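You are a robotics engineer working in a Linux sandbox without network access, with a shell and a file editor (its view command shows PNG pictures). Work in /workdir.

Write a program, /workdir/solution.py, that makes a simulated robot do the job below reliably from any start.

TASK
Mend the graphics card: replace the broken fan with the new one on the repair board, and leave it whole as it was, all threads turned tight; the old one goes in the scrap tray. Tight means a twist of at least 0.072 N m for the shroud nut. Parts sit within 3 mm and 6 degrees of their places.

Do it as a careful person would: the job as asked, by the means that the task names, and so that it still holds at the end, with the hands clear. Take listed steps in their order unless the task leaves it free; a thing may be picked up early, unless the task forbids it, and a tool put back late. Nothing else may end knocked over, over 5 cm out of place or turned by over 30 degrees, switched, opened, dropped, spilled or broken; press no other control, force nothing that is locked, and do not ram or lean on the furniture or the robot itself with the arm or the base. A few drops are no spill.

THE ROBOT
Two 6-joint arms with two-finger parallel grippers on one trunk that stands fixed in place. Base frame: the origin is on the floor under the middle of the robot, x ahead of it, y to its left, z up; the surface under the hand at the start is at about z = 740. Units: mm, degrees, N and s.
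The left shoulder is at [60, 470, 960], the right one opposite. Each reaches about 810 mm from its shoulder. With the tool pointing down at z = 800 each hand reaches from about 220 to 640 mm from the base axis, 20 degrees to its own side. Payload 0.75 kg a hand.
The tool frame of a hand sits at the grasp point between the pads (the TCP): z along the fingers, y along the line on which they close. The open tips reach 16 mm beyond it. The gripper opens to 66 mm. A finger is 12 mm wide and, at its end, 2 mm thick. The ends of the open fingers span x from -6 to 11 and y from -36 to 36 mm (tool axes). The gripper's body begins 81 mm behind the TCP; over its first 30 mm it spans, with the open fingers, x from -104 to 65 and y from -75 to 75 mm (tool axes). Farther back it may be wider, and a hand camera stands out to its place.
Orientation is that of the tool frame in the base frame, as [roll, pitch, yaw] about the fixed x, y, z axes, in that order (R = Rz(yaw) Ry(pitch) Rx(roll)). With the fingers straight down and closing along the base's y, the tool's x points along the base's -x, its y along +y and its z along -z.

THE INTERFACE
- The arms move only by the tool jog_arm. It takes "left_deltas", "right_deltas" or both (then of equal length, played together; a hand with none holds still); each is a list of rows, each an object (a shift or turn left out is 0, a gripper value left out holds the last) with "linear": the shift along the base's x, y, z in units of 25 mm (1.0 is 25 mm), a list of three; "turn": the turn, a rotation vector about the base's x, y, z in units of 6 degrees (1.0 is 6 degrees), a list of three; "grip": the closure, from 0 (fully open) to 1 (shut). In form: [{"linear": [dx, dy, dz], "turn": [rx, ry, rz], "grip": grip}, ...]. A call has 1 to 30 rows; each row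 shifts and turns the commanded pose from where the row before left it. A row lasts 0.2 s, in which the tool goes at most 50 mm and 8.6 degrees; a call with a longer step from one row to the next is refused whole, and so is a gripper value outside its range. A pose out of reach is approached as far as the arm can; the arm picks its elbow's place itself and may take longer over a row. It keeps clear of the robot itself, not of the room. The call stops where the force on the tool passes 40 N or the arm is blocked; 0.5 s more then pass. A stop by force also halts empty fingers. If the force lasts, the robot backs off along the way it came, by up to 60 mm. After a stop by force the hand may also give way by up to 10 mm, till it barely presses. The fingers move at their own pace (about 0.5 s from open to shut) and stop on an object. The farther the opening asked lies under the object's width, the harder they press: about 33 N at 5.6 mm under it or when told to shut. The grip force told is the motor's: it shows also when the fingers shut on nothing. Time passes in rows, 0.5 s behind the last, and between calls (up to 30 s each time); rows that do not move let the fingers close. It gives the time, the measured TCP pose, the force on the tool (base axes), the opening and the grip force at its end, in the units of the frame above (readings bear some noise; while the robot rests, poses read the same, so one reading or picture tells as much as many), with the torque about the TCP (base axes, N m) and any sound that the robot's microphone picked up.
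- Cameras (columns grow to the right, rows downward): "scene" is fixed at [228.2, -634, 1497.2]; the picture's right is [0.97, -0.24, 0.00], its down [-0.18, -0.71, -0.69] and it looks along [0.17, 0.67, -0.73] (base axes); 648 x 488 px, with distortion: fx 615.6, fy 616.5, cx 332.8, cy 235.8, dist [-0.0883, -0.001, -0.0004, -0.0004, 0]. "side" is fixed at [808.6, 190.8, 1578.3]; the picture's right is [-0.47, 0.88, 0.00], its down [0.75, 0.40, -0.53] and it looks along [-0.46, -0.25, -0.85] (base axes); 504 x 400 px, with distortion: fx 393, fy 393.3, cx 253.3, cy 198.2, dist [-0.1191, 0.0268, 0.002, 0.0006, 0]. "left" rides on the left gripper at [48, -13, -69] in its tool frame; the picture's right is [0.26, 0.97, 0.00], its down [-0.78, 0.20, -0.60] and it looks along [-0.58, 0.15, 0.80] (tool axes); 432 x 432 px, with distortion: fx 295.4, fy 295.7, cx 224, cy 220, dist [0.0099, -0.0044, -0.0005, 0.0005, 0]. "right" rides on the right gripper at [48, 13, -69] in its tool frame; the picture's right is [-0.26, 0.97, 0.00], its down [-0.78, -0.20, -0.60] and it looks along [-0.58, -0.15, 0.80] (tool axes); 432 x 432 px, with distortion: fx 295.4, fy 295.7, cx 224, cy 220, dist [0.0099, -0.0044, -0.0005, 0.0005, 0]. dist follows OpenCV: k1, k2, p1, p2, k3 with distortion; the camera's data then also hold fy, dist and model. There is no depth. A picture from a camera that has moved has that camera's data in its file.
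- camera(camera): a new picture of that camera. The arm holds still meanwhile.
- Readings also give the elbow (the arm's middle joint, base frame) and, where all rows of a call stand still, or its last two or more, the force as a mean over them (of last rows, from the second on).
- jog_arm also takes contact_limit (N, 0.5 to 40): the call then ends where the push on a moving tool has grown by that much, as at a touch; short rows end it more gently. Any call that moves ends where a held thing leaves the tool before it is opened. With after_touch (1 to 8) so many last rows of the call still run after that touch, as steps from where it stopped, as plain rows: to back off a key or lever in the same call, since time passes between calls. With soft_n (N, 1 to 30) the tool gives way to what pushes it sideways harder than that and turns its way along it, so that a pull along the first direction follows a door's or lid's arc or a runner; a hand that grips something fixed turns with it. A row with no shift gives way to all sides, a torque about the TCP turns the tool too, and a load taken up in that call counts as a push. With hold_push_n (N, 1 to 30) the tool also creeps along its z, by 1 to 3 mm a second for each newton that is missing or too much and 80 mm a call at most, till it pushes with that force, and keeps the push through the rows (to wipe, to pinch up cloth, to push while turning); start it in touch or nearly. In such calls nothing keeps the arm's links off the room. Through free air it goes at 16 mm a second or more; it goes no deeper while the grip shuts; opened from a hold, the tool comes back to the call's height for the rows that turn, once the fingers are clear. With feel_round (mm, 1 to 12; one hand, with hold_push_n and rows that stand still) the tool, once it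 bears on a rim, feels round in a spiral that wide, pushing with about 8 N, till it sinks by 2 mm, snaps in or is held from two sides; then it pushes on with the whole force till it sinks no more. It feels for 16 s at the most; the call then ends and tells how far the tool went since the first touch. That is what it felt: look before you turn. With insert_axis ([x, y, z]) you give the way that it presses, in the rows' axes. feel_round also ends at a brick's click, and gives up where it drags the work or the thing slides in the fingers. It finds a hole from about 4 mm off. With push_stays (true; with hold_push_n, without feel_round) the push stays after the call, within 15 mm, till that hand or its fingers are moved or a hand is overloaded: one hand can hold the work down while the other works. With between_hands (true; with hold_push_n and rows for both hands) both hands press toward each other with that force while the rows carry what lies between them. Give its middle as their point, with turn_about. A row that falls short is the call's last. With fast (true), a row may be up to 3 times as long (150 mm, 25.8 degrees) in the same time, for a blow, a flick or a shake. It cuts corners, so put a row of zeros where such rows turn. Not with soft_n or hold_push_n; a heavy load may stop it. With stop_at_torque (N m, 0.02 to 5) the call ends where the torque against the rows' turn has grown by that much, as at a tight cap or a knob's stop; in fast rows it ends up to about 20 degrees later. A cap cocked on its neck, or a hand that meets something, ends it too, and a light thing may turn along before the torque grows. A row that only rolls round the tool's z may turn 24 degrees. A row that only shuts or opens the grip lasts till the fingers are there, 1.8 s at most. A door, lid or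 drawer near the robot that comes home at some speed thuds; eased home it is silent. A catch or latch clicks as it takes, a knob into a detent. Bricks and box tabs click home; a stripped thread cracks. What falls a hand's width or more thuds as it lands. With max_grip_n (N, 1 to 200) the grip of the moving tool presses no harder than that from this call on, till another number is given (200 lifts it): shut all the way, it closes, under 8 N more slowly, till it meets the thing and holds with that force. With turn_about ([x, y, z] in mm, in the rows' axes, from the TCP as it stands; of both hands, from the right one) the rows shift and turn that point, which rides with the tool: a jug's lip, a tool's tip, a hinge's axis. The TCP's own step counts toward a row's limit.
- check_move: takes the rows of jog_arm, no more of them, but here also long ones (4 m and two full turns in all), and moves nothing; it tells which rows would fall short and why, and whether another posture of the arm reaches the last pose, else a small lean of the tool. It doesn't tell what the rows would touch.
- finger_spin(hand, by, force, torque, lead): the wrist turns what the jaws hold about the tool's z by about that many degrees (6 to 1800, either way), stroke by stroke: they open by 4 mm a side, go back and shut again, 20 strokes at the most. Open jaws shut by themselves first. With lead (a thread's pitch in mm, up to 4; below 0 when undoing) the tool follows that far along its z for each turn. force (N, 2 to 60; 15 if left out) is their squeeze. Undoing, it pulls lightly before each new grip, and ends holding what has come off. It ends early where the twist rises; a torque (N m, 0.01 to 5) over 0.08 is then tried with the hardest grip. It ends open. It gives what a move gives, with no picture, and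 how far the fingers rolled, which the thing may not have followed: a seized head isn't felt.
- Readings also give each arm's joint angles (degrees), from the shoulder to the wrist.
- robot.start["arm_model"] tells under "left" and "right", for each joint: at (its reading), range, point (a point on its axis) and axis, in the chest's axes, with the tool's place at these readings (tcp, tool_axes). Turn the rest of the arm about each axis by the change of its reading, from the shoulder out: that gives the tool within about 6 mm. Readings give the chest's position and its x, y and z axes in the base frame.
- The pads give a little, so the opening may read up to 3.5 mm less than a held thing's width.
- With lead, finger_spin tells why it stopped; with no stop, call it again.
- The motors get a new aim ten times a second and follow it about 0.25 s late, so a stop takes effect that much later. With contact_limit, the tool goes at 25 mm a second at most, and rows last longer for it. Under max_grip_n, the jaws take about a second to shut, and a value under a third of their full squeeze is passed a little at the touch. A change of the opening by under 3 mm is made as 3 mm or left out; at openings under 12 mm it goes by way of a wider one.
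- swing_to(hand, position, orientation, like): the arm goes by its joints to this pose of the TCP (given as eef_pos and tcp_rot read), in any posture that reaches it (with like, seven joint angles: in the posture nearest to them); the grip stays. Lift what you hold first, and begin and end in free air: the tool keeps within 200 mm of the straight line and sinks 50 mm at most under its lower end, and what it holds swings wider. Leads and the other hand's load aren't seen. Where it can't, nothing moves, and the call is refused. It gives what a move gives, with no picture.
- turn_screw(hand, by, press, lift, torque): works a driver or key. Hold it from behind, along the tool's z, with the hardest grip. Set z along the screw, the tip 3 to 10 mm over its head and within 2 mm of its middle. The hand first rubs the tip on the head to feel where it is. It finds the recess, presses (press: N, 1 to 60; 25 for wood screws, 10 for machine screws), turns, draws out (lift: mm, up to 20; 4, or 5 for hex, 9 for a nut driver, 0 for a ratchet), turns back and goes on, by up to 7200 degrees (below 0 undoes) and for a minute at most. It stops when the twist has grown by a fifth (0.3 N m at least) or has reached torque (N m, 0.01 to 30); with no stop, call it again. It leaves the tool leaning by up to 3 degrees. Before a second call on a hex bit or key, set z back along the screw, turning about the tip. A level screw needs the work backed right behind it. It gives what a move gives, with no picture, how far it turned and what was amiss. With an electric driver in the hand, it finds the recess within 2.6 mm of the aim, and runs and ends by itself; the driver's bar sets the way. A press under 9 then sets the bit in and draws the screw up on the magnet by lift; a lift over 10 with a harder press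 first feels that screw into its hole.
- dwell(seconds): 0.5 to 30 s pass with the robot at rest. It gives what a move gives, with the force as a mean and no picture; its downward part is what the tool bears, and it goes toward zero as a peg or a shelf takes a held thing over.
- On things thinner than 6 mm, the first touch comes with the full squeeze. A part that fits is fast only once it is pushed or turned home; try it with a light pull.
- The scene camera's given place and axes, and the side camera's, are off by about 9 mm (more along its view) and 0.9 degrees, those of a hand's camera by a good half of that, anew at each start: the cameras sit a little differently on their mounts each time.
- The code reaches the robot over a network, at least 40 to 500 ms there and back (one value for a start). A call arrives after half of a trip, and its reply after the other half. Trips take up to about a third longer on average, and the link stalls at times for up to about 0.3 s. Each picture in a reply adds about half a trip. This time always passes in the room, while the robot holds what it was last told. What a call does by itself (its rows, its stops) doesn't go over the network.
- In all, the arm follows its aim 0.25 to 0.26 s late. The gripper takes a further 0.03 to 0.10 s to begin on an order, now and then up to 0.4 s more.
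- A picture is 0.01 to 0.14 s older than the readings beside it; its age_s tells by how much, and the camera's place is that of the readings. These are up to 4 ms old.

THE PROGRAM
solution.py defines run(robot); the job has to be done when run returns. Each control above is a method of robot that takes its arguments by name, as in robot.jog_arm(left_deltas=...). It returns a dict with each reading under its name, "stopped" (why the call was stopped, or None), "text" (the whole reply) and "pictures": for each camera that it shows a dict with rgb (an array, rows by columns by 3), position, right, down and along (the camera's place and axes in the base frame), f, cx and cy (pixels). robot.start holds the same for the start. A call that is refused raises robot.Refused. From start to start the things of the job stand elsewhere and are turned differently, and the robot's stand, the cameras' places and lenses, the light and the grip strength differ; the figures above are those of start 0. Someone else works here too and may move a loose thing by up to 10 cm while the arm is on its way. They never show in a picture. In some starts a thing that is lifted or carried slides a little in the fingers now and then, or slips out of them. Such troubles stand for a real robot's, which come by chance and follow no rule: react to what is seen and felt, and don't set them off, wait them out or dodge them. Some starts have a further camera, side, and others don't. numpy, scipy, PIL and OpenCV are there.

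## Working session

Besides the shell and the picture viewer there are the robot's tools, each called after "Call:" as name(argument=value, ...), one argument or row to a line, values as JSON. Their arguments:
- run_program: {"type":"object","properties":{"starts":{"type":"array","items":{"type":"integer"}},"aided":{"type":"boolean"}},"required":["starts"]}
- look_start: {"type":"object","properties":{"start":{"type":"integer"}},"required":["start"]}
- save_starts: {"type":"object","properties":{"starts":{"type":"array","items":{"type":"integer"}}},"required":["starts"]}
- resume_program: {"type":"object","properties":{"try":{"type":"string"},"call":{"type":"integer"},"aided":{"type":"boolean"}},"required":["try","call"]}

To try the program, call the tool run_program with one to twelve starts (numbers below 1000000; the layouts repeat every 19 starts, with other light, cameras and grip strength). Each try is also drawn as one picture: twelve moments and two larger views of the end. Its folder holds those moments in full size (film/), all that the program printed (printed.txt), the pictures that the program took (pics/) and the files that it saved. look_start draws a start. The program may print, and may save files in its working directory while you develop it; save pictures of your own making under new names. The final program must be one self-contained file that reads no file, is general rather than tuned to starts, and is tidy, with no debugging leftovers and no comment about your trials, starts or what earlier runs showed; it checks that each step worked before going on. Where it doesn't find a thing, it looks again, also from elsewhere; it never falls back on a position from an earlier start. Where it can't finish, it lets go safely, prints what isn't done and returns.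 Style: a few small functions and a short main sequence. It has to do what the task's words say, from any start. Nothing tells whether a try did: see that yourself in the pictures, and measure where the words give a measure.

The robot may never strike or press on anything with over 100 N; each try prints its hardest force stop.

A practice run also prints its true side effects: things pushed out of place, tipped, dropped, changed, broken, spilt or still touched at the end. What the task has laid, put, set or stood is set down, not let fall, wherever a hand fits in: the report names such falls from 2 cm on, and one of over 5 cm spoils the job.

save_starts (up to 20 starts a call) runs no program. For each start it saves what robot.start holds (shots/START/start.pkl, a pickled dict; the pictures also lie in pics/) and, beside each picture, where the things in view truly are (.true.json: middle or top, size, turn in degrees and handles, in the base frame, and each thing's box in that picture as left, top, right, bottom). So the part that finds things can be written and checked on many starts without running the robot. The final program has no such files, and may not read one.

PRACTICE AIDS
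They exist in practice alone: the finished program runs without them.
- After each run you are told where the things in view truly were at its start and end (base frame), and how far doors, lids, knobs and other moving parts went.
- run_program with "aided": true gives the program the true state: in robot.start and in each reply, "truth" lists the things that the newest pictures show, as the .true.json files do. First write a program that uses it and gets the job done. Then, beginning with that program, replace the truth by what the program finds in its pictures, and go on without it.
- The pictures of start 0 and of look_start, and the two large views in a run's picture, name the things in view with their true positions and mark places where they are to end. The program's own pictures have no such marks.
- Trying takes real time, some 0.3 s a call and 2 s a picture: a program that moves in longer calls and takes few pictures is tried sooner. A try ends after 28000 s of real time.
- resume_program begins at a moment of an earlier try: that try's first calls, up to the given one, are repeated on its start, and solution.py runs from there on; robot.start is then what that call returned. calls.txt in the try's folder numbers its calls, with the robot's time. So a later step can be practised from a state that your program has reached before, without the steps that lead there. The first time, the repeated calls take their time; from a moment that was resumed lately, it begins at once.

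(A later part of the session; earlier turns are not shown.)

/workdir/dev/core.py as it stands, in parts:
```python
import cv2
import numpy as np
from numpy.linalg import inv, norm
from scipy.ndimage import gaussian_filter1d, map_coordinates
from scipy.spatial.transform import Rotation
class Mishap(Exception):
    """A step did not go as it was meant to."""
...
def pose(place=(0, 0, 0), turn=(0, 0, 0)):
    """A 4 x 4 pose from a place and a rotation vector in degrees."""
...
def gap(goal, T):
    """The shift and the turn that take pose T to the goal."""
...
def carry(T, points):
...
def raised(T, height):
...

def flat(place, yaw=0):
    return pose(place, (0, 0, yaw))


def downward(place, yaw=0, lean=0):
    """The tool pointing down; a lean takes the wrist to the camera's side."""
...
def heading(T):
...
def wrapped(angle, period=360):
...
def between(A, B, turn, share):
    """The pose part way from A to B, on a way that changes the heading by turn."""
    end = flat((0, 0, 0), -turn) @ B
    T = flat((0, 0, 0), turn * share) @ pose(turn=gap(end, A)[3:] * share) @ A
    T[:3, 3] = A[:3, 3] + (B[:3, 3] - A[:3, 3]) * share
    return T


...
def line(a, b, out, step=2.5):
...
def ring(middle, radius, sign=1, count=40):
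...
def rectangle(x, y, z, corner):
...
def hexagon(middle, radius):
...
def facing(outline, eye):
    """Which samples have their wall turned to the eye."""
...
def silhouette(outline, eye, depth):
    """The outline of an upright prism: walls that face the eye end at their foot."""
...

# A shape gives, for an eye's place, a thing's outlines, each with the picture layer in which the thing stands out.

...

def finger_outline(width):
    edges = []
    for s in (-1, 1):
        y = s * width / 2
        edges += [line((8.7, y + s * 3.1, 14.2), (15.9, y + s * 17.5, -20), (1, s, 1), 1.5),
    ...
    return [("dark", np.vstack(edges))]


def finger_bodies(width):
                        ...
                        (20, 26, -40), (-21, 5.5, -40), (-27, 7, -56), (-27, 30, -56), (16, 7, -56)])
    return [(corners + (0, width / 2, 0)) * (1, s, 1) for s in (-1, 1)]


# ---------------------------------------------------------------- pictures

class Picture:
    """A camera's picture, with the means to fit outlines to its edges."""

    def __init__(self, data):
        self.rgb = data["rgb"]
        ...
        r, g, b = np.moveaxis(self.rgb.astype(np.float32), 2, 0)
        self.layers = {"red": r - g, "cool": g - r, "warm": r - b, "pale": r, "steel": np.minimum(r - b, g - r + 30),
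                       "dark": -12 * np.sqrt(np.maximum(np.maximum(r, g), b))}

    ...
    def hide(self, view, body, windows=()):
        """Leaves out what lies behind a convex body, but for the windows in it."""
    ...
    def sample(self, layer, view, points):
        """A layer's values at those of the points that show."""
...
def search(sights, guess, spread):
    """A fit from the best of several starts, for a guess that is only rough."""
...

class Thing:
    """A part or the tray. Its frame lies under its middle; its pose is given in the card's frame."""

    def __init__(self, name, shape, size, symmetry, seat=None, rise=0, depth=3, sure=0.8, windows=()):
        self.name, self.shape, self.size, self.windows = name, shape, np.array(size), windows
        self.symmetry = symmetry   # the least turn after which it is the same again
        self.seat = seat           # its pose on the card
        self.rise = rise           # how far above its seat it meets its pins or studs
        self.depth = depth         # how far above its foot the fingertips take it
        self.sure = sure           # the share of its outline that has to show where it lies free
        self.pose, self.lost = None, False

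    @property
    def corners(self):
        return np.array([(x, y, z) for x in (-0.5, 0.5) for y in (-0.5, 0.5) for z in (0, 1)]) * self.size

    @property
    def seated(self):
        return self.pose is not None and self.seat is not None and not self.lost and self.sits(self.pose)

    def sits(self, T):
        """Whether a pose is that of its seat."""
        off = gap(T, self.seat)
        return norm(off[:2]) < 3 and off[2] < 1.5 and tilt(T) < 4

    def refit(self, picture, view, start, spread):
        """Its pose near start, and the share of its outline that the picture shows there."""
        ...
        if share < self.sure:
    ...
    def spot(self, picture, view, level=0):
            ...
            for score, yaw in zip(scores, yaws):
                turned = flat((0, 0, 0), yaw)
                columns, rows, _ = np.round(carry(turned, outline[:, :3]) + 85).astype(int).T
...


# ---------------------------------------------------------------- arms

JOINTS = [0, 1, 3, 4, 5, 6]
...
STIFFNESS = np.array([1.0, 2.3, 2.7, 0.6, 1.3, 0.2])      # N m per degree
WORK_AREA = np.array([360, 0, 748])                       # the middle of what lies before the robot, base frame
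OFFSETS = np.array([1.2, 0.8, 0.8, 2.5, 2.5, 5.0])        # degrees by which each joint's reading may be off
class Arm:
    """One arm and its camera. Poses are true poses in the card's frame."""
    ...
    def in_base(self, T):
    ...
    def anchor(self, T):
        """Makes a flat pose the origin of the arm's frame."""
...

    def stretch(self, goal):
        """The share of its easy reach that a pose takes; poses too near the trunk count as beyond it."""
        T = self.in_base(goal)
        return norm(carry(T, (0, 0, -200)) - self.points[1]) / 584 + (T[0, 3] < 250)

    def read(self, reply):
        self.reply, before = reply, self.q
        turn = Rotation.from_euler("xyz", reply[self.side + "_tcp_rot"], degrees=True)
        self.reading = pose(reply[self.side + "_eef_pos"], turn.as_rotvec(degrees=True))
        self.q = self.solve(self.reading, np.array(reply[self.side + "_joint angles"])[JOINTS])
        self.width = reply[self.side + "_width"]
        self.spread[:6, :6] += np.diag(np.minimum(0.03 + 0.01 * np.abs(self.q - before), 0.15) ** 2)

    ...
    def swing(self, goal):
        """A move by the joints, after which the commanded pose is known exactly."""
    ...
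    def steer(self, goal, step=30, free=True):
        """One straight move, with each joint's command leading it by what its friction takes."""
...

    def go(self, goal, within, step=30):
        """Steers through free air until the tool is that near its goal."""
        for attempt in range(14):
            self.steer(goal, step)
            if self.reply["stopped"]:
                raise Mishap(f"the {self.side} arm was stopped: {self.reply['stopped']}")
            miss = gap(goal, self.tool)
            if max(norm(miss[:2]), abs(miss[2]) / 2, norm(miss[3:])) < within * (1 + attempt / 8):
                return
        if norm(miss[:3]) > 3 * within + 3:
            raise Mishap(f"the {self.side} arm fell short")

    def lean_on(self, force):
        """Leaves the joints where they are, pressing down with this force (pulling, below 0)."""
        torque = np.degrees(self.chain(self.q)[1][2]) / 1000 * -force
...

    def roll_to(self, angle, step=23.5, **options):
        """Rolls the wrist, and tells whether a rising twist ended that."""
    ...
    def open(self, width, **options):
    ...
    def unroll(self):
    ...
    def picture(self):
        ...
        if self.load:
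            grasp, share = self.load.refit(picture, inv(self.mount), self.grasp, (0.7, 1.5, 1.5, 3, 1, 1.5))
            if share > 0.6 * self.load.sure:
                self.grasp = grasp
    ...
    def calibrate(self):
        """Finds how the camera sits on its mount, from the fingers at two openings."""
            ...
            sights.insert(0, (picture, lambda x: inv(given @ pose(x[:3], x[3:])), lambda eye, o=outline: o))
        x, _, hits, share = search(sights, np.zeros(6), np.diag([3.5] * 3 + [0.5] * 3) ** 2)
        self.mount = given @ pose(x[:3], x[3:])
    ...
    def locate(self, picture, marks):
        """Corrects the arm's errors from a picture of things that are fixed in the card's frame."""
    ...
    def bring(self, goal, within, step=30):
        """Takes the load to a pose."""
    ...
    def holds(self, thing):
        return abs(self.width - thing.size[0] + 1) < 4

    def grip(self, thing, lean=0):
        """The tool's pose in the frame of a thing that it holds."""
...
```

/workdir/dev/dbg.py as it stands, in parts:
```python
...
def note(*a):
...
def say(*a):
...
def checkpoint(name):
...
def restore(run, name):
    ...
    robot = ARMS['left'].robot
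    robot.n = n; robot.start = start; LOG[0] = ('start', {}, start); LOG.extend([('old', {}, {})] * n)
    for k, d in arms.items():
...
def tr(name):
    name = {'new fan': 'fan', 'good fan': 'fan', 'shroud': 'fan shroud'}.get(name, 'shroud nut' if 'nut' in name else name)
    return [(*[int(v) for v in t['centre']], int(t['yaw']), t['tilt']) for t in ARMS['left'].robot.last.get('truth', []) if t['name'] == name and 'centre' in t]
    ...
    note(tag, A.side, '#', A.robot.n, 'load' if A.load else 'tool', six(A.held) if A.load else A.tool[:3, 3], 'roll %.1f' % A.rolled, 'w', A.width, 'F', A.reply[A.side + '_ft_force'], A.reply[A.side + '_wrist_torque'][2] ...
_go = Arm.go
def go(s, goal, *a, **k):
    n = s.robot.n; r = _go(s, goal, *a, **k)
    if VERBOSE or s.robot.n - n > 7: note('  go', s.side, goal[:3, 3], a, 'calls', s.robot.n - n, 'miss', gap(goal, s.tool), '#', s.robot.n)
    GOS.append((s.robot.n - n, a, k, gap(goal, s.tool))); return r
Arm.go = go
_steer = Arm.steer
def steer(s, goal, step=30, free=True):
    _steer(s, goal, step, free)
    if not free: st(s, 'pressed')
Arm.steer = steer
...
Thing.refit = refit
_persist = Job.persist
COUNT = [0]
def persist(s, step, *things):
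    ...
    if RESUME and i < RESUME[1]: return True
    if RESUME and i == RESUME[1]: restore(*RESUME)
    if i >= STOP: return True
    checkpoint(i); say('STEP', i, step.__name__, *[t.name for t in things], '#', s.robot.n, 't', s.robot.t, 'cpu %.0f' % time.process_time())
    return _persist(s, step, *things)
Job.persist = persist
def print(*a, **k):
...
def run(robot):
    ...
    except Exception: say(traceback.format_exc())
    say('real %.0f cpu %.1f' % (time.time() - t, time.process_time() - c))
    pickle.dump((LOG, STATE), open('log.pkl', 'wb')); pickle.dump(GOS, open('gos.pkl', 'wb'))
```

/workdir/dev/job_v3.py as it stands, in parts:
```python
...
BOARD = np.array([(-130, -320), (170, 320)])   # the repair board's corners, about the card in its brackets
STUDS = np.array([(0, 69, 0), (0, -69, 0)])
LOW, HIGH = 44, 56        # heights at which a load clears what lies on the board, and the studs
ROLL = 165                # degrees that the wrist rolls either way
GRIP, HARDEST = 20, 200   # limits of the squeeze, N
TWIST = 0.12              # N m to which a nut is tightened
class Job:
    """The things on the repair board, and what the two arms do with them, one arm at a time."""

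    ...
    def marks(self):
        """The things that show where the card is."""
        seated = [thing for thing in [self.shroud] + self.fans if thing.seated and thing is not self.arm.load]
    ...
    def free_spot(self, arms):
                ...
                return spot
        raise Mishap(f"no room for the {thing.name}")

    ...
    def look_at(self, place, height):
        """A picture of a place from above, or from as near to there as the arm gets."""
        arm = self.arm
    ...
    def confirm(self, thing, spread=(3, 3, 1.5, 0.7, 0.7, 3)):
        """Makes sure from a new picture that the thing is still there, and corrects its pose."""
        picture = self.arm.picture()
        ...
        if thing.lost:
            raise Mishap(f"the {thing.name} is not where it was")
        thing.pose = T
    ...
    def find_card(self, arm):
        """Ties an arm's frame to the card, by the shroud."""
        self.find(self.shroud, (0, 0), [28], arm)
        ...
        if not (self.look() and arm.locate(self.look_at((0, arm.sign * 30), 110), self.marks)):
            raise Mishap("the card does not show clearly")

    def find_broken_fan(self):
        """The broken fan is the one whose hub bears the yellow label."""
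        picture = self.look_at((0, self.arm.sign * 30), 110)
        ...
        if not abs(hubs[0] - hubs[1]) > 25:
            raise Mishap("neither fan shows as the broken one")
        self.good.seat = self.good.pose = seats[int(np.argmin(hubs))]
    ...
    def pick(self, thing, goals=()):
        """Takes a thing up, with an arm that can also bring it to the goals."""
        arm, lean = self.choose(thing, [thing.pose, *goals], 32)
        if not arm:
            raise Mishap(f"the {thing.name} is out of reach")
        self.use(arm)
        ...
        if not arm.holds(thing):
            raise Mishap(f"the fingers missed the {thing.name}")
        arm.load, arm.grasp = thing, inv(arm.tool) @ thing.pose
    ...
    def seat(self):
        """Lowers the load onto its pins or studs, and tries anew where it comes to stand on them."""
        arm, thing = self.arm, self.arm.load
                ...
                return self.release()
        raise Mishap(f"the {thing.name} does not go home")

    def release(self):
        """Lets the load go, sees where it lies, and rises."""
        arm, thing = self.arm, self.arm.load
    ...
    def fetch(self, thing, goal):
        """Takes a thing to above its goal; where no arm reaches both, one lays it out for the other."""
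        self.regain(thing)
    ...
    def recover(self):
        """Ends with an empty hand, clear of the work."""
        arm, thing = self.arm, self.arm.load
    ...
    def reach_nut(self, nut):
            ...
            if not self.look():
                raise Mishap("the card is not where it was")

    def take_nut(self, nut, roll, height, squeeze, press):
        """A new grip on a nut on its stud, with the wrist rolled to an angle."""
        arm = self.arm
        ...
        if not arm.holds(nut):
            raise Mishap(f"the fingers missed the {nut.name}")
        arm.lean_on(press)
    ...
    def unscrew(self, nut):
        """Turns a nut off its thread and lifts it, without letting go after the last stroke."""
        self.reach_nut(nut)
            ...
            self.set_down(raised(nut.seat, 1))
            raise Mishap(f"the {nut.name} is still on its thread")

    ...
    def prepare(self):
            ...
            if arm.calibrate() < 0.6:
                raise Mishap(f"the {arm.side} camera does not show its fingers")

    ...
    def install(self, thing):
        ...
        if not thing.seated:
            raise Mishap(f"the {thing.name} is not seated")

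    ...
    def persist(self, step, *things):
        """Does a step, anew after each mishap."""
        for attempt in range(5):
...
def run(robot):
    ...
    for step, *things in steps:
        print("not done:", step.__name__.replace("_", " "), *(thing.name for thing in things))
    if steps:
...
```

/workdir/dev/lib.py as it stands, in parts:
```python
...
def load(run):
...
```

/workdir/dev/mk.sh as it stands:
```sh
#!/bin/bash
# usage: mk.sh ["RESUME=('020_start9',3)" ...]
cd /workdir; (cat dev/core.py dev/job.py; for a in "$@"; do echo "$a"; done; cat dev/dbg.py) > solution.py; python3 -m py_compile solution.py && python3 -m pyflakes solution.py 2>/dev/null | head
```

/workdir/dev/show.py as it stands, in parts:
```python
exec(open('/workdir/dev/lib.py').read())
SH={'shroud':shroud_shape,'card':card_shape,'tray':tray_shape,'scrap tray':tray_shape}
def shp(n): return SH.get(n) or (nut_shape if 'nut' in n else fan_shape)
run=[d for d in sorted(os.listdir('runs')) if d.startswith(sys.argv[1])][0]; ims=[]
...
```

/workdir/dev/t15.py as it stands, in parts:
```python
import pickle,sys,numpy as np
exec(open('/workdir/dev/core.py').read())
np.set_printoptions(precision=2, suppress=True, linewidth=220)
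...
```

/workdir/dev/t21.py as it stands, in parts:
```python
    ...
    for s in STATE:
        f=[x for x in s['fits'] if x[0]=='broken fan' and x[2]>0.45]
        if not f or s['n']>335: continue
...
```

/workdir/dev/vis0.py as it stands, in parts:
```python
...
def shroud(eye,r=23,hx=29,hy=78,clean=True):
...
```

View /workdir/a.png

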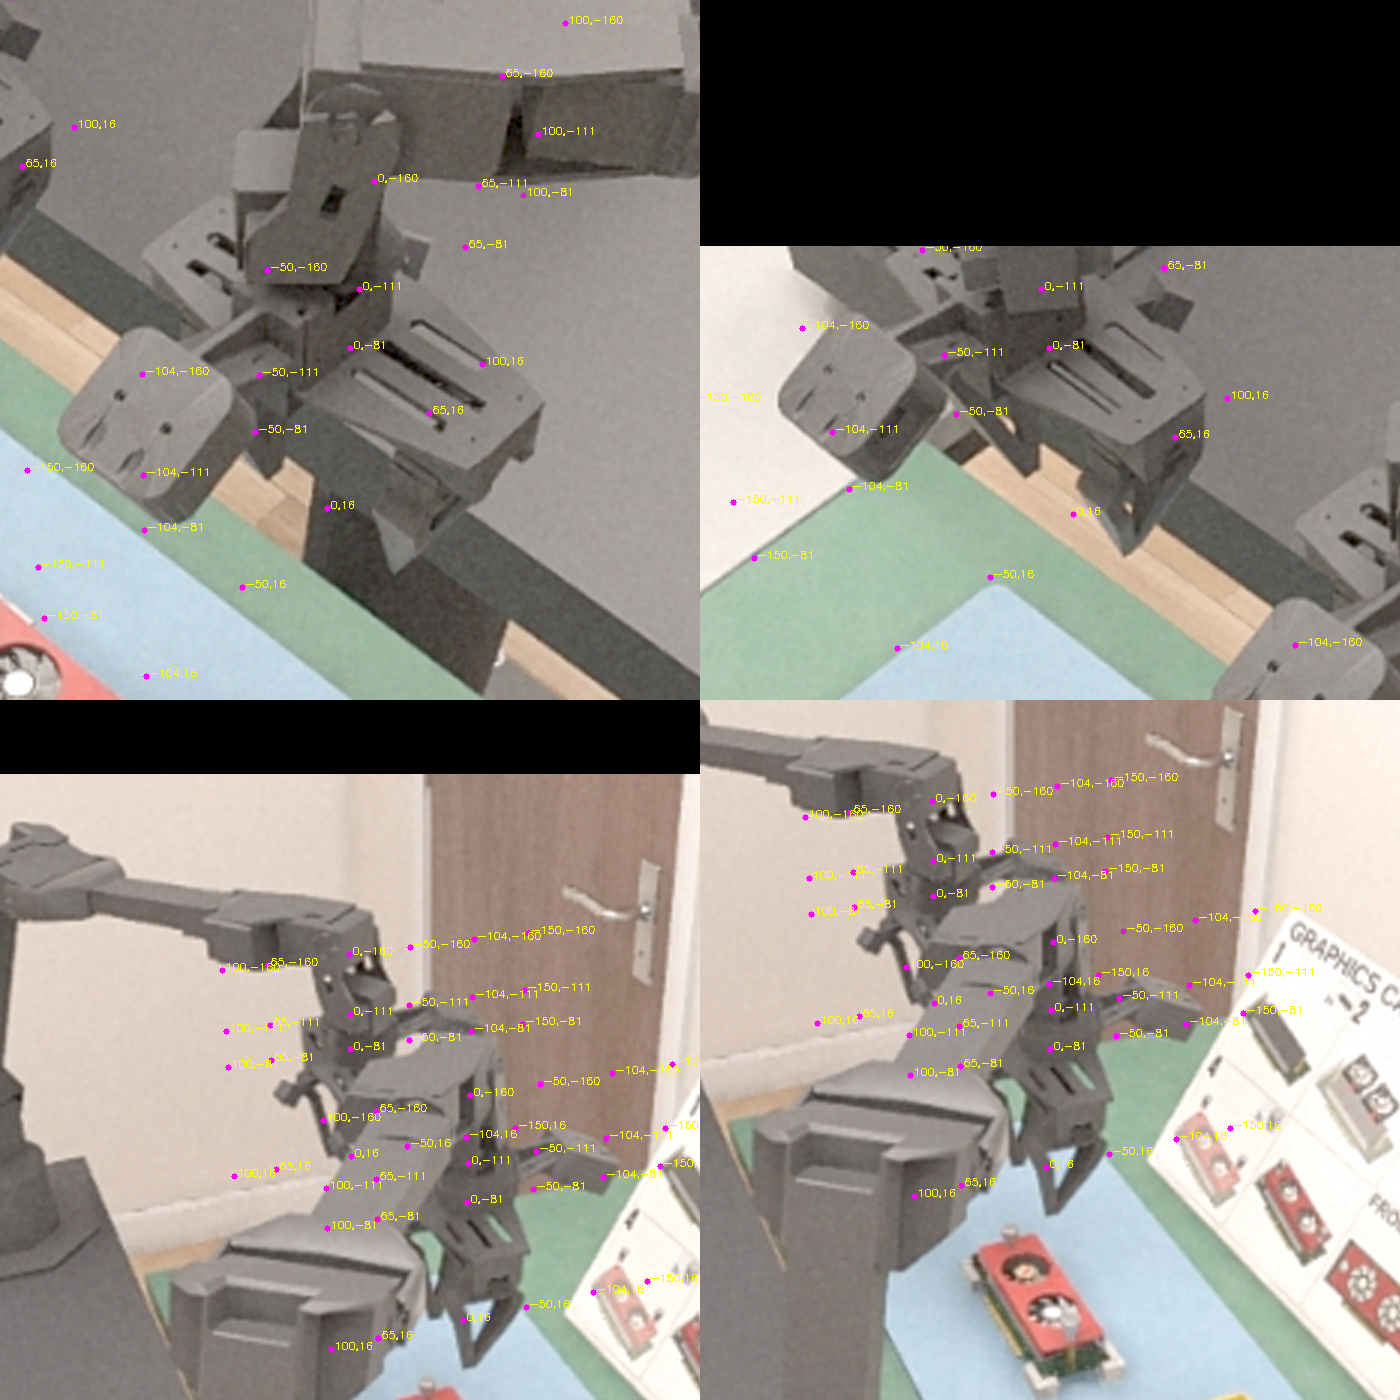

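```bash
cd /workdir && cp dev/core.py dev/core_v4.py && cp dev/job.py dev/job_v4.py && python3 - <<'EOF'
s=open('dev/core.py').read()
def rep(a,b,n=1):
    global s
    assert s.count(a)==n,(a,s.count(a)); s=s.replace(a,b)
def cut(a,b,new):
    global s
    i=s.index(a); j=s.index(b,i); s=s[:i]+new+s[j:]
rep("import cv2\n","from itertools import product\n\nimport cv2\n")
rep("import gaussian_filter1d, map_coordinates","import gaussian_filter1d, map_coordinates, maximum_filter1d")
rep('''def flat(place, yaw=0):''','''def flat(place=(0, 0, 0), yaw=0):''')
rep("end = flat((0, 0, 0), -turn) @ B","end = flat(yaw=-turn) @ B")
rep("T = flat((0, 0, 0), turn * share) @","T = flat(yaw=turn * share) @")
rep("turned = flat((0, 0, 0), yaw)","turned = flat(yaw=yaw)")
cut("# A shape gives, for an eye","def finger_outline",'''def barrel(radius, ends, height):
    """The upper side of a cylinder that lies along y."""
    arc = np.array([(radius * np.sin(a), 0, height + radius * np.cos(a)) for a in np.radians(np.linspace(-60, 60, 5))])
    near, far = (arc + (0, y, 0) for y in ends)
    return ([line(near[i], far[i], (s, 0, 0), 1) for i, s in ((0, -1), (-1, 1))],
            *([line(a, b, (0, s, 0), 1) for a, b in zip(end, end[1:])] for end, s in ((near, -1), (far, 1))))


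''')
rep('''    return [(corners + (0, width / 2, 0)) * (1, s, 1) for s in (-1, 1)]
''','''    return [(corners + (0, width / 2, 0)) * (1, s, 1) for s in (-1, 1)]


def hand_points(width):
    """Points on the hand's underside: along the fingers, and under the body and the camera."""
    fingers = [np.linspace(body[:4], body[[4, 5, 7, 8]], 14).reshape(-1, 3) for body in finger_bodies(width)]
    x, y = np.mgrid[-112:69:10, -30:31:10].reshape(2, -1)
    return np.vstack(fingers + [np.c_[x, y, np.interp(x, (-112, 68), (-73, -56))]])
''')
rep('''"steel": np.minimum(r - b, g - r + 30),
                       "dark"''','''"steel": np.minimum(r - b, g - r + 30),
                       "drab": -np.abs(r - b - 25), "dark"''')
cut("class Thing:","    @property\n    def corners",'''class Thing:
    """A part or the tray. Its frame lies under its middle; its pose is given in the card's frame.

    Each kind has a size, and a shape: for an eye's place, its outlines, each with the picture
    layer in which it stands out.
    """

    symmetry = 180     # the least turn after which it is the same again
    grips = [(0, 0)]   # the turns and shifts of the hand with which it can be taken
    depth = 3          # how far above its foot the fingertips take it
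    sure = 0.8         # the share of its outline that has to show where it lies free
    windows = ()       # openings through which the camera sees

    def __init__(self, name, seat=None):
        self.name, self.seat, self.pose, self.lost = name, seat, None, False

    @property
    def blocks(self):
        """The room that it takes up, as boxes: the middle's x and y, then the size."""
        return [(0, 0, *self.size)]

    @property
    def opening(self):
        return min(self.size[0] + 12, 66)

''')
rep('''# ---------------------------------------------------------------- arms
''','''class Card(Thing):
    """The card in its brackets, known by its contacts and by the posts under its studs."""

    size = np.array([82, 190, 49])
    blocks = [(-4, 0, 72, 170, 12), (0, 0, 54, 172, 26)] + [(*STUD[:2], 10, 10, 49) for STUD in STUDS] \\
        + [(0, y, 82, 25, 16) for y in (-82.5, 82.5)]

    def shape(self, eye):
        contacts = rectangle(2.9, 43.9, 11.7, 0.5) + np.r_[-37.2, -2.5, np.zeros(7)]
        return [("warm", np.vstack([contacts] + [hexagon(stud + (0, 0, 38.5), 4.68) for stud in STUDS]))]


class Tray(Thing):
    size = np.array([110, 130, 25])

    def shape(self, eye):
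        return [("warm", silhouette(rectangle(55, 65, 25, 8), eye, 25))]


class Shroud(Thing):
    size, sure = np.array([58, 156, 13]), 0.9
    rise = 10.5   # how far above its seat it meets its studs
    grips = [(0, shift) for shift in range(-30, 31, 10)]
    windows = [ring((0, y, 12), 22)[:, :3] for y in (-31, 31)]

    def shape(self, eye):
        outline = np.vstack([rectangle(29.05, 78.1, 13, 4)] + [ring((0, y, 13), 22.85, -1) for y in (-31, 31)])
        return [("red", outline[~facing(outline, eye)])]


class Fan(Thing):
    size, symmetry, sure, rise = np.array([50, 50, 12]), 90, 0.72, 5.5
    grips = [(turn, 0) for turn in range(0, 360, 90)]
    frame, hub = "dark", "pale"

    def shape(self, eye):
        return [(self.frame, silhouette(rectangle(25, 25, 12, 4), eye, 12)),
                ("dark", np.vstack([ring((x, y, 12), 2.15, count=12) for x in (-20, 20) for y in (-20, 20)])),
                (self.hub, ring((0, 0, 11.65), 7.6, count=32))]


class BrokenFan(Fan):
    frame, hub = "drab", "warm"


class Nut(Thing):
    size, symmetry, sure, rise, depth = np.array([16, 16, 20]), 1, 0.58, 4, 6
    grips = [(turn, 0) for turn in range(0, 360, 30)]

    def shape(self, eye):
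        foot = ring((0, 0, 0), 6.05)
        return [("steel", ring((0, 0, 19.4), 8.16)), ("cool", foot[facing(foot, eye)])]


class ToppledNut(Thing):
    """A nut on its side, with its head towards -y."""

    size, symmetry, sure, depth = np.array([16, 20, 16]), 360, 0.7, 2.5
    grips = [(0, -5), (180, 5), (90, 0), (-90, 0)]
    upright = pose((0, 10, 8), (90, 0, 0))   # the nut's own frame

    def shape(self, eye):
        (head, top, _), (collar, _, foot) = barrel(8, (-10, 0), 8), barrel(6, (0, 10), 8)
        return [("steel", np.vstack(head + top + collar + foot))]


# ---------------------------------------------------------------- arms
''')
rep('''class Thing:''','''STUDS = np.array([(0, 69, 0), (0, -69, 0)])


class Thing:''')
rep("[(*STUD[:2], 10, 10, 49) for STUD in STUDS]","[(x, y, 10, 10, 49) for x, y, _ in STUDS]")
cut("    def stretch(self, goal):","    def read(self",'''    def stretch(self, goal):
        """The share of its easy reach that a pose takes; one at the trunk or past the wrist's roll is beyond it."""
        T = self.in_base(goal)
        x, y, z = carry(T, (0, 0, -200)) - self.points[1]
        at_trunk = carry(T, list(product((-45, 45), (-75, 75), [-81])))[:, 0].min() < 175
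        return norm((x, y, z)) / 584 + at_trunk + (abs(wrapped(np.degrees(np.arctan2(y, x)) - heading(T))) > ROLL)

''')
rep('''WORK_AREA = np''','''ROLL = 165                                                # degrees that the wrist rolls either way
WORK_AREA = np''')
cut("    def go(self, goal","    def lean_on",'''    def go(self, goal, within, step=30):
        """Steers through free air until the tool is that near its goal."""
        sag = self.sag.copy()
        for attempt in range(14):
            self.steer(goal, step)
            miss = gap(goal, self.tool)
            if self.reply["stopped"] or attempt > 2 and norm(miss[:3]) > within + 3:
                self.sag = sag
                raise Mishap(f"the {self.side} arm was held up")
            if max(norm(miss[:2]), abs(miss[2]) / 2, norm(miss[3:])) < within * (1 + attempt / 8):
                return
        self.sag = sag

''')
rep('''            grasp, share = self.load.refit(picture, inv(self.mount), self.grasp, (0.7, 1.5, 1.5, 3, 1, 1.5))
''','''            slide = self.load.size[0] / 11
            grasp, share = self.load.refit(picture, inv(self.mount), self.grasp, (0.7, slide, slide, 2 * slide, 1, 1.5))
''')
rep("x, _, hits, share = search(sights, np.zeros(6), np.diag([3.5] * 3 + [0.5] * 3) ** 2)","x, _, _, share = search(sights, np.zeros(6), np.diag([4, 4, 8, 0.5, 0.5, 0.5]) ** 2)")
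rep("return abs(self.width - thing.size[0] + 1) < 4","return abs(self.width - thing.size[0]) < 4.5")
i=s.index("    def grip(self, thing")
s=s[:i]+'''    def grip(self, thing, turn=0, shift=0, lean=0):
        """The tool's pose in the frame of a thing that it holds."""
        tips = (0, shift, thing.depth + 8.3 * max(np.sin(np.radians(lean)), 0))
        return flat(yaw=turn) @ downward(tips, self.yaw, lean) @ pose((0, 0, -16))
'''
rep('''        self.width = reply[self.side + "_width"]
''','''        self.width, self.twist = reply[self.side + "_width"], reply[self.side + "_wrist_torque"][2]
''')
open('dev/core.py','w').write(s)
EOF
cat > dev/job.py <<'EOF'


# ---------------------------------------------------------------- the job

BOARD = np.array([(-130, -320), (170, 320)])   # the repair board's corners, about the card in its brackets
GENTLE, HARDEST = 20, 200                      # limits of the squeeze, N
TWIST = 0.1                                    # N m to which a nut is tightened


class Job:
    """The things on the repair board, and what the two arms do with them, one arm at a time."""

    def __init__(self, robot):
        self.robot = robot
        self.arms = [Arm(robot, "left"), Arm(robot, "right")]
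        self.arm = self.arms[0]
        self.card, self.tray, self.shroud = Card("card"), Tray("scrap tray"), Shroud("shroud", flat((0, 0, 28)))
        self.good, self.old, self.new = self.fans = [Fan("good fan"), BrokenFan("broken fan"), Fan("new fan")]
        self.nuts = [Nut(side + " nut", raised(flat(stud), 45.5)) for side, stud in zip(("left", "right"), STUDS)]
        self.toppled = ToppledNut("toppled nut")
        self.card.pose = np.eye(4)

    def others(self, thing):
        things = [self.card, self.tray, self.shroud] + self.fans + self.nuts
        return [other for other in things if other is not thing and other.pose is not None and not other.lost]

    @property
    def marks(self):
        """The things that show where the card is."""
        seated = [thing for thing in [self.shroud] + self.fans if thing.seated and thing is not self.arm.load]
        return [self.shroud] if self.shroud in seated else [self.card] + seated

    # -------- finding room

    def headroom(self, points, margin, thing):
        """How far points are above the board, and above whatever else than the thing stands within a margin."""
        floor = np.zeros(len(points))
        for other in self.others(thing):
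            local = carry(inv(other.pose), points)[:, :2]
            for x, y, *size in other.blocks:
                near = (np.abs(local - (x, y)) < np.array(size[:2]) / 2 + margin).all(1)
                floor = np.maximum(floor, near * (other.pose[2, 3] + size[2]))
        return (points[:, 2] - floor).min()

    def cramped(self, tool, thing):
        """0 where the hand, opened for the thing, has plenty of room, up to 3 where it has none."""
        return sum(self.headroom(carry(tool, hand_points(thing.opening)), margin, thing) < 0 for margin in (0, 2, 4))

    def choose(self, thing, goals, most):
        """The arm, turn, shift and lean that best take a thing and bring it to the goals, if any do."""
        best, least = None, np.inf
        for arm, (turn, shift), lean in product(self.arms, thing.grips, range(0, most + 1, 4)):
            tool = thing.pose @ arm.grip(thing, turn, shift, lean)
            later = arm.grip(thing, wrapped(turn, thing.symmetry), shift, lean)
            stretch = max(arm.stretch(T) for T in [tool] + [goal @ later for goal in goals])
            if stretch <= 1:
                askew = lean + abs(shift) / 2 + abs(wrapped(heading(tool) - arm.yaw)) / 3
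                cost = 100 * self.cramped(tool, thing) + askew + stretch
                if cost < least:
                    best, least = (arm, turn, shift, lean), cost
        return best

    def free_spot(self, thing, holds):
        """A near place for a thing, not close to the trunk, where each arm can hold it with its grip."""
        places = np.mgrid[BOARD[0, 0]:BOARD[1, 0]:5, BOARD[0, 1]:BOARD[1, 1]:5].reshape(2, -1).T
        half = thing.size[:2] / 2
        free = ((places - half > BOARD[0] + 5) & (places + half < BOARD[1] - 5)).all(1)
        for other in self.others(thing):
            corners = carry(other.pose, other.corners)[:, :2]
            free &= ((places + half + 22 < corners.min(0)) | (places - half - 22 > corners.max(0))).any(1)
        ahead = places[free, 0] + self.arm.in_base(self.card.pose)[0, 3]
        cost = norm(places[free] - thing.pose[:2, 3], axis=1) + (340 - ahead).clip(0)
        for place in places[free][np.argsort(cost)]:
            spot = flat((*place, 0))
            if all(arm.stretch(spot @ grip) < 0.99 and not self.cramped(spot @ grip, thing) for arm, grip in holds):
                return spot
        raise Mishap(f"no room for the {thing.name}")

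    # -------- getting about and looking

    def use(self, arm):
        if arm is not self.arm:
            self.withdraw()
            self.arm = arm

    def rise(self):
        arm = self.arm
        arm.go(raised(arm.tool, max(95 - arm.tool[2, 3], 0)), 5, 10)
        if arm.halted:
            arm.swing(raised(arm.tool, 10))
        arm.unroll()

    def look(self):
        return self.arm.locate(self.arm.picture(), self.marks)

    def look_at(self, place, height):
        """A picture of a place from above, or from as near to there as the arm gets."""
        arm = self.arm
        above = downward((place[0], place[1] + arm.sign * (0.3 * height - 25), height), arm.yaw)
        above[0, 3] += max(255 - arm.in_base(above)[0, 3], 0)
        way = [between(above, arm.rest, 0, share) for share in np.linspace(0, 1, 40)]
        arm.go(next((T for T in way if arm.stretch(T) <= 1), arm.rest), 5, 40)
        return arm.picture()

    def sightings(self, things, picture, levels):
        """The poses at which the picture shows something with the outline of one of these things."""
        view, seen = self.arm.view, []
        for other in self.others(things[0]):
            if other in self.fans + self.nuts:
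                picture.hide(view @ other.pose, other.corners)
        for thing, level in product(things, levels):
            for guess in thing.spot(picture, view, level):
                T, share = thing.refit(picture, view, guess, (3, 3, 3, 2, 2, 3))
                seen.append((share / thing.sure, thing, T))
        return [(thing, T) for clarity, thing, T in sorted(seen, key=lambda s: -s[0]) if clarity > 0.8]

    def find(self, things, near, levels=(0,), only=None):
        """Looks for one of these things around a place and then all over the board, and makes sure from close by."""
        places = [(near[0], near[1] + y) for y in (0, 90, -90)]
        places += sorted([(20, y) for y in range(-260, 261, 130)], key=lambda place: abs(place[1] - near[1]))
        for place in places:
            aside = self.arm.in_base(flat((*place, 0)))[1, 3] + 50 * self.arm.sign
            self.use(only or self.arms[int(aside < 0)])
            self.arm.open(66)
            for thing, guess in self.sightings(things, self.look_at(place, 200), levels):
                picture = self.look_at(guess[:2, 3], guess[2, 3] + 100 + thing.size.max() / 3)
                T, share = thing.refit(picture, self.arm.view, guess, (4, 4, 3, 2, 2, 3))
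                if share > 0.9 * thing.sure:
                    thing.pose, thing.lost = T, False
                    return thing
        raise Mishap(f"the {things[0].name} is nowhere to be seen")

    def confirm(self, thing, spread):
        """Makes sure from a new picture that the thing is still there, and corrects its pose."""
        picture = self.arm.picture()
        self.arm.locate(picture, self.marks)
        T, share = thing.refit(picture, self.arm.view, thing.pose, spread)
        thing.lost = share < 0.65 * thing.sure
        if thing.lost:
            raise Mishap(f"the {thing.name} is not where it was")
        thing.pose = T

    def regain(self, thing):
        """Finds a lost thing, on the board or on the card; a nut that has toppled is stood up."""
        levels = [0] + ([] if thing.seat is None else [thing.seat[2, 3]])
        for _ in range(3):
            if thing.lost and self.find([thing] + [self.toppled] * (thing in self.nuts), thing.pose[:2, 3], levels) is not thing:
                thing.pose = self.stand_up(self.toppled)
        if thing.lost:
            raise Mishap(f"the {thing.name} does not stay upright")

    def find_card(self, arm):
        """Ties an arm's frame to the card, by the shroud."""
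        self.find([self.shroud], (0, 0), [28], arm)
        arm.anchor(flat((*self.shroud.pose[:2, 3], 0), heading(self.shroud.pose)))
        self.shroud.pose = self.shroud.seat
        if not (self.look() and arm.locate(self.look_at((0, arm.sign * 30), 110), self.marks)):
            raise Mishap("the card does not show clearly")

    def find_broken_fan(self):
        """The broken fan is the one whose hub bears the yellow label."""
        picture = self.look_at((0, self.arm.sign * 30), 110)
        seats = [flat((0, y, 26)) for y in (-31, 31)]
        hubs = [picture.sample("warm", self.arm.view @ seat, ring((0, 0, 11.65), 4.5)[:, :3]).mean() for seat in seats]
        if not abs(hubs[0] - hubs[1]) > 25:
            raise Mishap("neither fan shows as the broken one")
        self.good.seat = self.good.pose = seats[int(np.argmin(hubs))]
        self.new.seat = self.old.seat = self.old.pose = seats[int(np.argmax(hubs))]

    # -------- handling

    def pick(self, thing, goals=()):
        """Takes a thing up, with an arm that can also bring it to the goals."""
        choice = self.choose(thing, goals, 32)
        if not choice:
            raise Mishap(f"the {thing.name} is out of reach")
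        arm, turn, shift, lean = choice
        own = wrapped(turn, thing.symmetry)
        thing.pose = thing.pose @ flat(yaw=turn - own)
        self.take(arm, thing, arm.grip(thing, own, shift, lean))

    def take(self, arm, thing, grip):
        self.use(arm)
        arm.open(thing.opening)
        for height, within, step, doubt in ((80, 3, 40, 7), (25, 1.5, 10, 3), (0, 1, 5, 3)):
            arm.go(raised(thing.pose @ grip, height), within, step)
            self.confirm(thing, (doubt, doubt, 1.5, 0.7, 0.7, 3))
        arm.open(0, max_grip_n=GENTLE)
        if not arm.holds(thing):
            raise Mishap(f"the fingers missed the {thing.name}")
        arm.load, arm.grasp = thing, inv(arm.tool) @ thing.pose
        arm.picture()
        arm.bring(raised(arm.held, 8), 3, 3)

    def ferry(self, goal):
        """Carries the load to above its goal, clear of all on the way even if it slides, and no higher."""
        arm, thing, start = self.arm, self.arm.load, self.arm.held
        start = flat(start[:3, 3] * (1, 1, 0), heading(start))
        way = [between(start, goal, wrapped(heading(goal) - heading(start)), share) for share in np.linspace(0, 1, 30)]
        foot = np.mgrid[-0.5:0.5:9j, -0.5:0.5:9j, 0:1].reshape(3, -1).T * thing.size
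        points = np.vstack([foot, carry(inv(arm.grasp), hand_points(arm.width))])
        tops = [max(T[2, 3] - self.headroom(carry(T, points), 12, thing), 20) for T in way]
        heights = maximum_filter1d(np.round(tops), 3) + 12 + thing.size.max() / 20
        for i, T in enumerate(way):
            T[2, 3] = heights[i]
            if i in (0, len(way) - 1):
                arm.bring(T, 3, 25 if i else 6)
                self.look()
            elif heights[i] > min(heights[i - 1], heights[i + 1]) + 2:
                arm.bring(T, 4, 25)

    def set_down(self, goal):
        arm = self.arm
        arm.bring(raised(goal, 9), 2, 8)
        self.look()
        arm.steer(raised(goal, -3) @ inv(arm.grasp), 2, free=False)
        self.release()

    def seat(self):
        """Lowers the load onto its pins or studs, and tries anew where it comes to stand on them."""
        arm, thing = self.arm, self.arm.load
        for _ in range(4):
            arm.bring(raised(thing.seat, thing.rise + 4), 1.2, 5)
            self.look()
            arm.bring(raised(thing.seat, thing.rise + 2), 0.5, 2)
            arm.steer(raised(thing.seat, -3) @ inv(arm.grasp), 1.5, free=False)
            self.look()
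            if thing.sits(arm.held):
                return self.release()
        raise Mishap(f"the {thing.name} does not go home")

    def let_go(self):
        arm, thing = self.arm, self.arm.load
        thing.pose, arm.load = arm.held, None
        arm.lean_on(0)
        arm.open(thing.opening)
        arm.go(raised(arm.tool, 30), 3, 6)
        return thing

    def release(self):
        """Lets the load go, sees where it lies, and rises."""
        self.confirm(self.let_go(), (0.5, 0.5, 1.5, 2, 2, 2))
        self.rise()

    def park(self, arms=()):
        """Puts the load on the board, where these arms can take it too."""
        thing = self.arm.load
        thing.pose = self.arm.held
        spot = self.free_spot(thing, [(self.arm, inv(self.arm.grasp))] + [(arm, arm.grip(thing)) for arm in arms])
        self.ferry(spot)
        self.set_down(spot)

    def fetch(self, thing, goal):
        """Takes a thing to above its goal; where no arm reaches both, one lays it out for the other."""
        if not self.choose(thing, [goal], 16):
            self.pick(thing)
            self.park(self.arms)
        self.pick(thing, [goal])
        self.ferry(goal)

    def stand_up(self, nut):
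        """Lays a toppled nut out, takes it with the hand leaning one way and sets it down leaning the other way."""
        arm = self.arms[0]
        grip = arm.grip(nut, 0, -5, -34)
        standing = pose((0, 0, 1), (10, 0, 0)) @ inv(nut.upright)
        spot = self.free_spot(nut, [(arm, grip), (arm, standing @ grip)])
        self.fetch(nut, spot)
        self.set_down(spot)
        self.take(arm, nut, grip)
        for height in (40, 7):
            arm.bring(raised(spot @ standing, height), 2, 8)
        arm.steer(raised(spot @ standing, -4) @ inv(arm.grasp), 1.5, free=False)
        self.let_go()
        self.rise()
        return spot

    def recover(self):
        """Ends with an empty hand, clear of the work."""
        arm, thing = self.arm, self.arm.load
        if thing and arm.holds(thing):
            self.park()
        elif thing:
            thing.pose, thing.lost, arm.load = arm.held, True, None
        arm.open(arm.width + 14)
        self.rise()

    # -------- turning nuts

    def reach_nut(self, nut):
        self.use(min(self.arms, key=lambda arm: arm.stretch(nut.seat @ arm.grip(nut))))
        self.arm.open(nut.opening)
        for height, within, step in ((110, 2, 40), (85, 1, 10)):
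            self.arm.go(downward((*nut.seat[:2, 3], height), self.arm.yaw), within, step)
            if not self.look():
                raise Mishap("the card is not where it was")

    def take_nut(self, nut, roll, height, press):
        """A new grip on a nut on its stud, with the wrist rolled to an angle."""
        arm = self.arm
        arm.open(nut.opening)
        arm.lean_on(0)
        arm.roll_to(roll)
        arm.go(downward((*nut.seat[:2, 3], np.clip(height, 63, 67)), heading(arm.tool)), 0.9, 4)
        arm.open(0, max_grip_n=HARDEST)
        nut.lost = not arm.holds(nut)
        if nut.lost:
            raise Mishap(f"the fingers missed the {nut.name}")
        arm.lean_on(press)

    def unscrew(self, nut):
        """Turns a nut off its thread and lifts it, without letting go after the last stroke."""
        self.reach_nut(nut)
        arm, home = self.arm, self.arm.rolled
        for stroke in range(8):
            self.take_nut(nut, ROLL, 63 + 0.65 * stroke, 2)
            arm.roll_to(-ROLL if stroke < 7 else home)
            if stroke > 4 and arm.tool[2, 3] > 69.5:
                break
        arm.roll_to(home)
        arm.load, arm.grasp = nut, inv(arm.grip(nut))
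        arm.bring(raised(nut.seat, 8), 2, 3)
        T, _ = self.shroud.refit(arm.picture(), arm.view, self.shroud.pose, (1, 1, 3, 2, 2, 1))
        if (T - self.shroud.pose)[2] @ (*nut.seat[:2, 3], 0, 1) > 4:
            self.set_down(raised(nut.seat, 1))
            raise Mishap(f"the {nut.name} is still on its thread")

    def tighten(self, nut):
        """Runs a nut down until the twist rises; then a slow turn with a new grip has to meet the full twist."""
        self.reach_nut(nut)
        arm = self.arm
        for stroke in range(12):
            self.take_nut(nut, -ROLL, 67 - 0.55 * stroke, 3)
            if arm.roll_to(ROLL - 32, 10, stop_at_torque=0.8 * TWIST):
                break
        arm.open(22)
        arm.open(0)
        tight = arm.holds(nut) and (arm.roll_to(arm.rolled + 30, 2, stop_at_torque=TWIST) or arm.twist > 1.5 * TWIST)
        arm.open(nut.opening)
        self.rise()
        self.confirm(nut, (0.3, 0.3, 4, 0.5, 0.5, 1))
        if not tight or nut.pose[2, 3] > 43.3:
            raise Mishap(f"the {nut.name} is not tight")

    # -------- steps

    def prepare(self):
        for arm in self.arms[::-1]:
            arm.swing(arm.rest)
            if arm.calibrate() < 0.6:
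                raise Mishap(f"the {arm.side} camera does not show its fingers")

    def survey(self):
        for arm in self.arms:
            self.find_card(arm)
        self.find_broken_fan()
        self.find([self.tray], (20, -230))
        self.find([self.new], (20, 230))
        for nut in self.nuts:
            nut.pose = nut.seat

    def take_off(self, thing):
        self.regain(thing)
        if thing in self.nuts and thing.seated:
            self.unscrew(thing)
        elif (np.abs(thing.pose[:2, 3]) < (self.card.size + thing.size)[:2] / 2).all():
            self.pick(thing)
        if self.arm.load:
            self.park()

    def in_tray(self, fan):
        return (np.abs((inv(self.tray.pose) @ fan.pose)[:3, 3]) < (30, 40, 9)).all()

    def scrap(self, fan):
        self.regain(self.tray)
        self.regain(fan)
        if not self.in_tray(fan):
            self.fetch(fan, flat((*self.tray.pose[:2, 3], 4)))
            self.confirm(self.tray, (7, 7, 1.5, 0.5, 0.5, 4))
            self.set_down(flat((*self.tray.pose[:2, 3], 4)))
            self.confirm(self.tray, (7, 7, 1.5, 0.5, 0.5, 4))
        if not self.in_tray(fan):
            raise Mishap(f"the {fan.name} is not in the tray")

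    def install(self, thing):
        self.regain(thing)
        if not thing.seated:
            self.fetch(thing, thing.seat)
            self.seat()
        if not thing.seated:
            raise Mishap(f"the {thing.name} is not seated")

    def fasten(self, nut):
        self.install(nut)
        self.tighten(nut)

    def withdraw(self):
        self.arm.go(self.arm.rest, 10, 40)

    def persist(self, step, *things):
        """Does a step, anew after each mishap."""
        for attempt in range(6):
            try:
                if attempt:
                    self.recover()
                step(*things)
                return True
            except (Mishap, self.robot.Refused) as mishap:
                print(mishap)
        return False


def run(robot):
    job = Job(robot)
    left, right = job.nuts
    steps = [(job.prepare,), (job.survey,), (job.take_off, left), (job.take_off, right), (job.take_off, job.shroud),
             (job.scrap, job.old), (job.install, job.new), (job.install, job.shroud),
             (job.install, left), (job.install, right), (job.fasten, left), (job.fasten, right)]
    while steps and job.persist(*steps[0]):
        steps.pop(0)
    for step, *things in steps:
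        print("not done:", step.__name__.replace("_", " "), *(thing.name for thing in things))
    if steps:
        job.persist(job.recover)
    job.persist(job.withdraw)
EOF
```

```text
(no output)
```

```bash
cd /workdir && python3 - <<'EOF'
s=open('dev/job.py').read()
def rep(a,b,n=1):
    global s
    assert s.count(a)==n,(a,s.count(a)); s=s.replace(a,b)
def cut(a,b,new):
    global s
    i=s.index(a); j=s.index(b,i) if b else len(s); s=s[:i]+new+s[j:]
cut("    def headroom","    def cramped",'''    def headroom(self, points, margin, thing):
        """How far points are above whatever else than the thing stands under them, or within a margin."""
        least = np.inf
        for other in self.others(thing):
            local = carry(inv(other.pose), points)
            for x, y, *size in other.blocks:
                near = (np.abs(local[:, :2] - (x, y)) < np.array(size[:2]) / 2 + margin).all(1)
                least = min(least, local[near, 2].min(initial=np.inf) - size[2])
        return least

''')
cut("    def confirm(","    def find_card",'''    def sees(self, thing, spread):
        """Whether a new picture shows the thing near its pose, which is then corrected."""
        picture = self.arm.picture()
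        self.arm.locate(picture, self.marks)
        T, share = thing.refit(picture, self.arm.view, thing.pose, spread)
        if share > 0.65 * thing.sure:
            thing.pose = T
        return thing.pose is T

    def confirm(self, thing, spread):
        thing.lost = not self.sees(thing, spread)
        if thing.lost:
            raise Mishap(f"the {thing.name} is not where it was")

    def regain(self, thing):
        """Finds a lost thing, on the board or on the card; a nut that has toppled is stood up."""
        forms = [thing, self.toppled] if thing in self.nuts else [thing]
        levels = [0] if thing.seat is None else [0, thing.seat[2, 3]]
        for _ in range(3):
            if thing.lost and self.find(forms, thing.pose[:2, 3], levels) is self.toppled:
                thing.pose = self.stand_up(self.toppled)
        if thing.lost:
            raise Mishap(f"the {thing.name} has toppled")

''')
cut("    def recover(","    # -------- turning",'''    def recover(self):
        """Ends with an empty hand, clear of the work; what it held has to be found anew."""
        arm, thing = self.arm, self.arm.load
        if thing:
            if arm.holds(thing):
                self.park()
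            thing.pose, thing.lost, arm.load = arm.held, True, None
        arm.open(arm.width + 14)
        self.rise()

''')
rep('''        self.confirm(nut, (0.3, 0.3, 4, 0.5, 0.5, 1))
        if not tight or nut.pose[2, 3] > 43.3:''','''        if not (tight and self.sees(nut, (0.3, 0.3, 4, 0.5, 0.5, 1)) and nut.pose[2, 3] < 43.3):''')
cut("def run(robot)",None,'''def run(robot):
    job = Job(robot)
    left, right = job.nuts
    steps = [(job.prepare,), (job.survey,), (job.take_off, left), (job.take_off, right), (job.take_off, job.shroud),
             (job.scrap, job.old), (job.install, job.new), (job.install, job.shroud),
             (job.fasten, left), (job.fasten, right)]
    stuck = False
    for step, *things in steps:
        if stuck or not job.persist(step, *things):
            print("not done:", step.__name__.replace("_", " "), *(thing.name for thing in things))
            stuck = stuck or not job.persist(job.recover) or step != job.fasten
    job.persist(job.withdraw)
''')
open('dev/job.py','w').write(s)

s=open('dev/dbg.py').read()
rep("checkpoint(i); say('STEP'","checkpoint(i); note('STEP'")
rep("    if RESUME and i == RESUME[1]: restore(*RESUME)\n","""    if RESUME and i == RESUME[1]:
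        restore(RESUME[0], RESUME[2] if len(RESUME) > 2 else RESUME[1])
        if 'AFTER' in globals(): AFTER(s)
""")
rep("robot.n = n; robot.start = start;","robot.now = robot.start; robot.n = n; robot.start = start;")
rep("    n = s.robot.n; r = _go(s, goal, *a, **k)\n","    n = s.robot.n; MISS.clear(); r = _go(s, goal, *a, **k)\n")
rep("GOS.append((s.robot.n - n, a, k, gap(goal, s.tool)))","GOS.append((s.robot.n - n, a, k, gap(goal, s.tool), list(MISS), s.robot.n))")
rep("    _steer(s, goal, step, free)\n","    _steer(s, goal, step, free); MISS.append(gap(goal, s.tool))\n")
rep("_go = Arm.go\n","_go = Arm.go; MISS = []\n")
rep("_persist = Job.persist\n","""_choose = Job.choose
def choose(s, thing, goals, most):
    r = _choose(s, thing, goals, most); note('  choose', thing.name, most, r and (r[0].side, *r[1:], 'cramped', s.cramped(thing.pose @ r[0].grip(thing, *r[1:]), thing))); return r
Job.choose = choose
_spot = Job.free_spot
def spot(s, thing, holds):
    r = _spot(s, thing, holds); note('  spot', thing.name, r[:2, 3]); return r
Job.free_spot = spot
_persist = Job.persist
""")
rep("    say('real %.0f cpu %.1f' % (time.time() - t, time.process_time() - c))","    note('real %.0f cpu %.1f' % (time.time() - t, time.process_time() - c))")
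open('dev/dbg.py','w').write(s)
s=open('dev/show.py').read()
s=s.replace("SH={'shroud':shroud_shape,'card':card_shape,'tray':tray_shape,'scrap tray':tray_shape}","SH={'shroud':Shroud,'card':Card,'scrap tray':Tray,'broken fan':BrokenFan,'toppled nut':ToppledNut}").replace("return SH.get(n) or (nut_shape if 'nut' in n else fan_shape)","return (SH.get(n) or (Nut if 'nut' in n else Fan))(n).shape")
open('dev/show.py','w').write(s)
EOF
dev/mk.sh; grep -h "refit .* nut" runs/022*/log.txt | awk '{s=$6; z=$0; sub(/.*at \[/,"",z); sub(/\].*/,"",z); split(z,a," "); print (a[3]>30?"stud":"mat"), s}' | sort | awk '{v[$1]=v[$1]" "$2} END {for(k in v) print k, v[k]}'
```

```text
mat  0.55 0.63 0.64 0.64 0.66 0.66 0.66 0.66 0.67 0.67 0.67 0.67 0.67 0.67 0.67 0.67 0.67 0.67 0.67 0.68 0.68 0.68 0.68 0.68 0.69 0.69 0.69 0.69 0.69 0.69 0.69 0.69 0.69 0.69 0.69 0.69 0.69 0.69 0.69 0.69 0.69 0.69 0.69 0.69 0.69 0.69 0.69 0.69 0.69 0.69 0.69 0.69 0.69 0.69 0.69 0.70 0.70 0.70 0.70 0.70 0.70 0.70 0.70 0.70 0.70 0.70 0.70 0.70 0.70 0.70 0.70 0.70 0.70 0.70 0.70 0.70 0.70 0.70 0.70 0.70 0.70 0.70 0.70 0.70 0.70 0.70 0.70 0.70 0.70 0.70
stud  0.43 0.44 0.47 0.47 0.47 0.50 0.50 0.53 0.53 0.55 0.55 0.55 0.59 0.59 0.59 0.59 0.61 0.61 0.61 0.64 0.64 0.64 0.65 0.66 0.66 0.66 0.67 0.67 0.67 0.67 0.69 0.69 0.70 0.71 0.72 0.72 0.72 0.72 0.72 0.76 0.78 0.79 0.89 0.89 0.93 0.98
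```

```bash
cd /workdir && dev/mk.sh "RESUME=('021_start11',9,10)"
```

```text
(no output)
```

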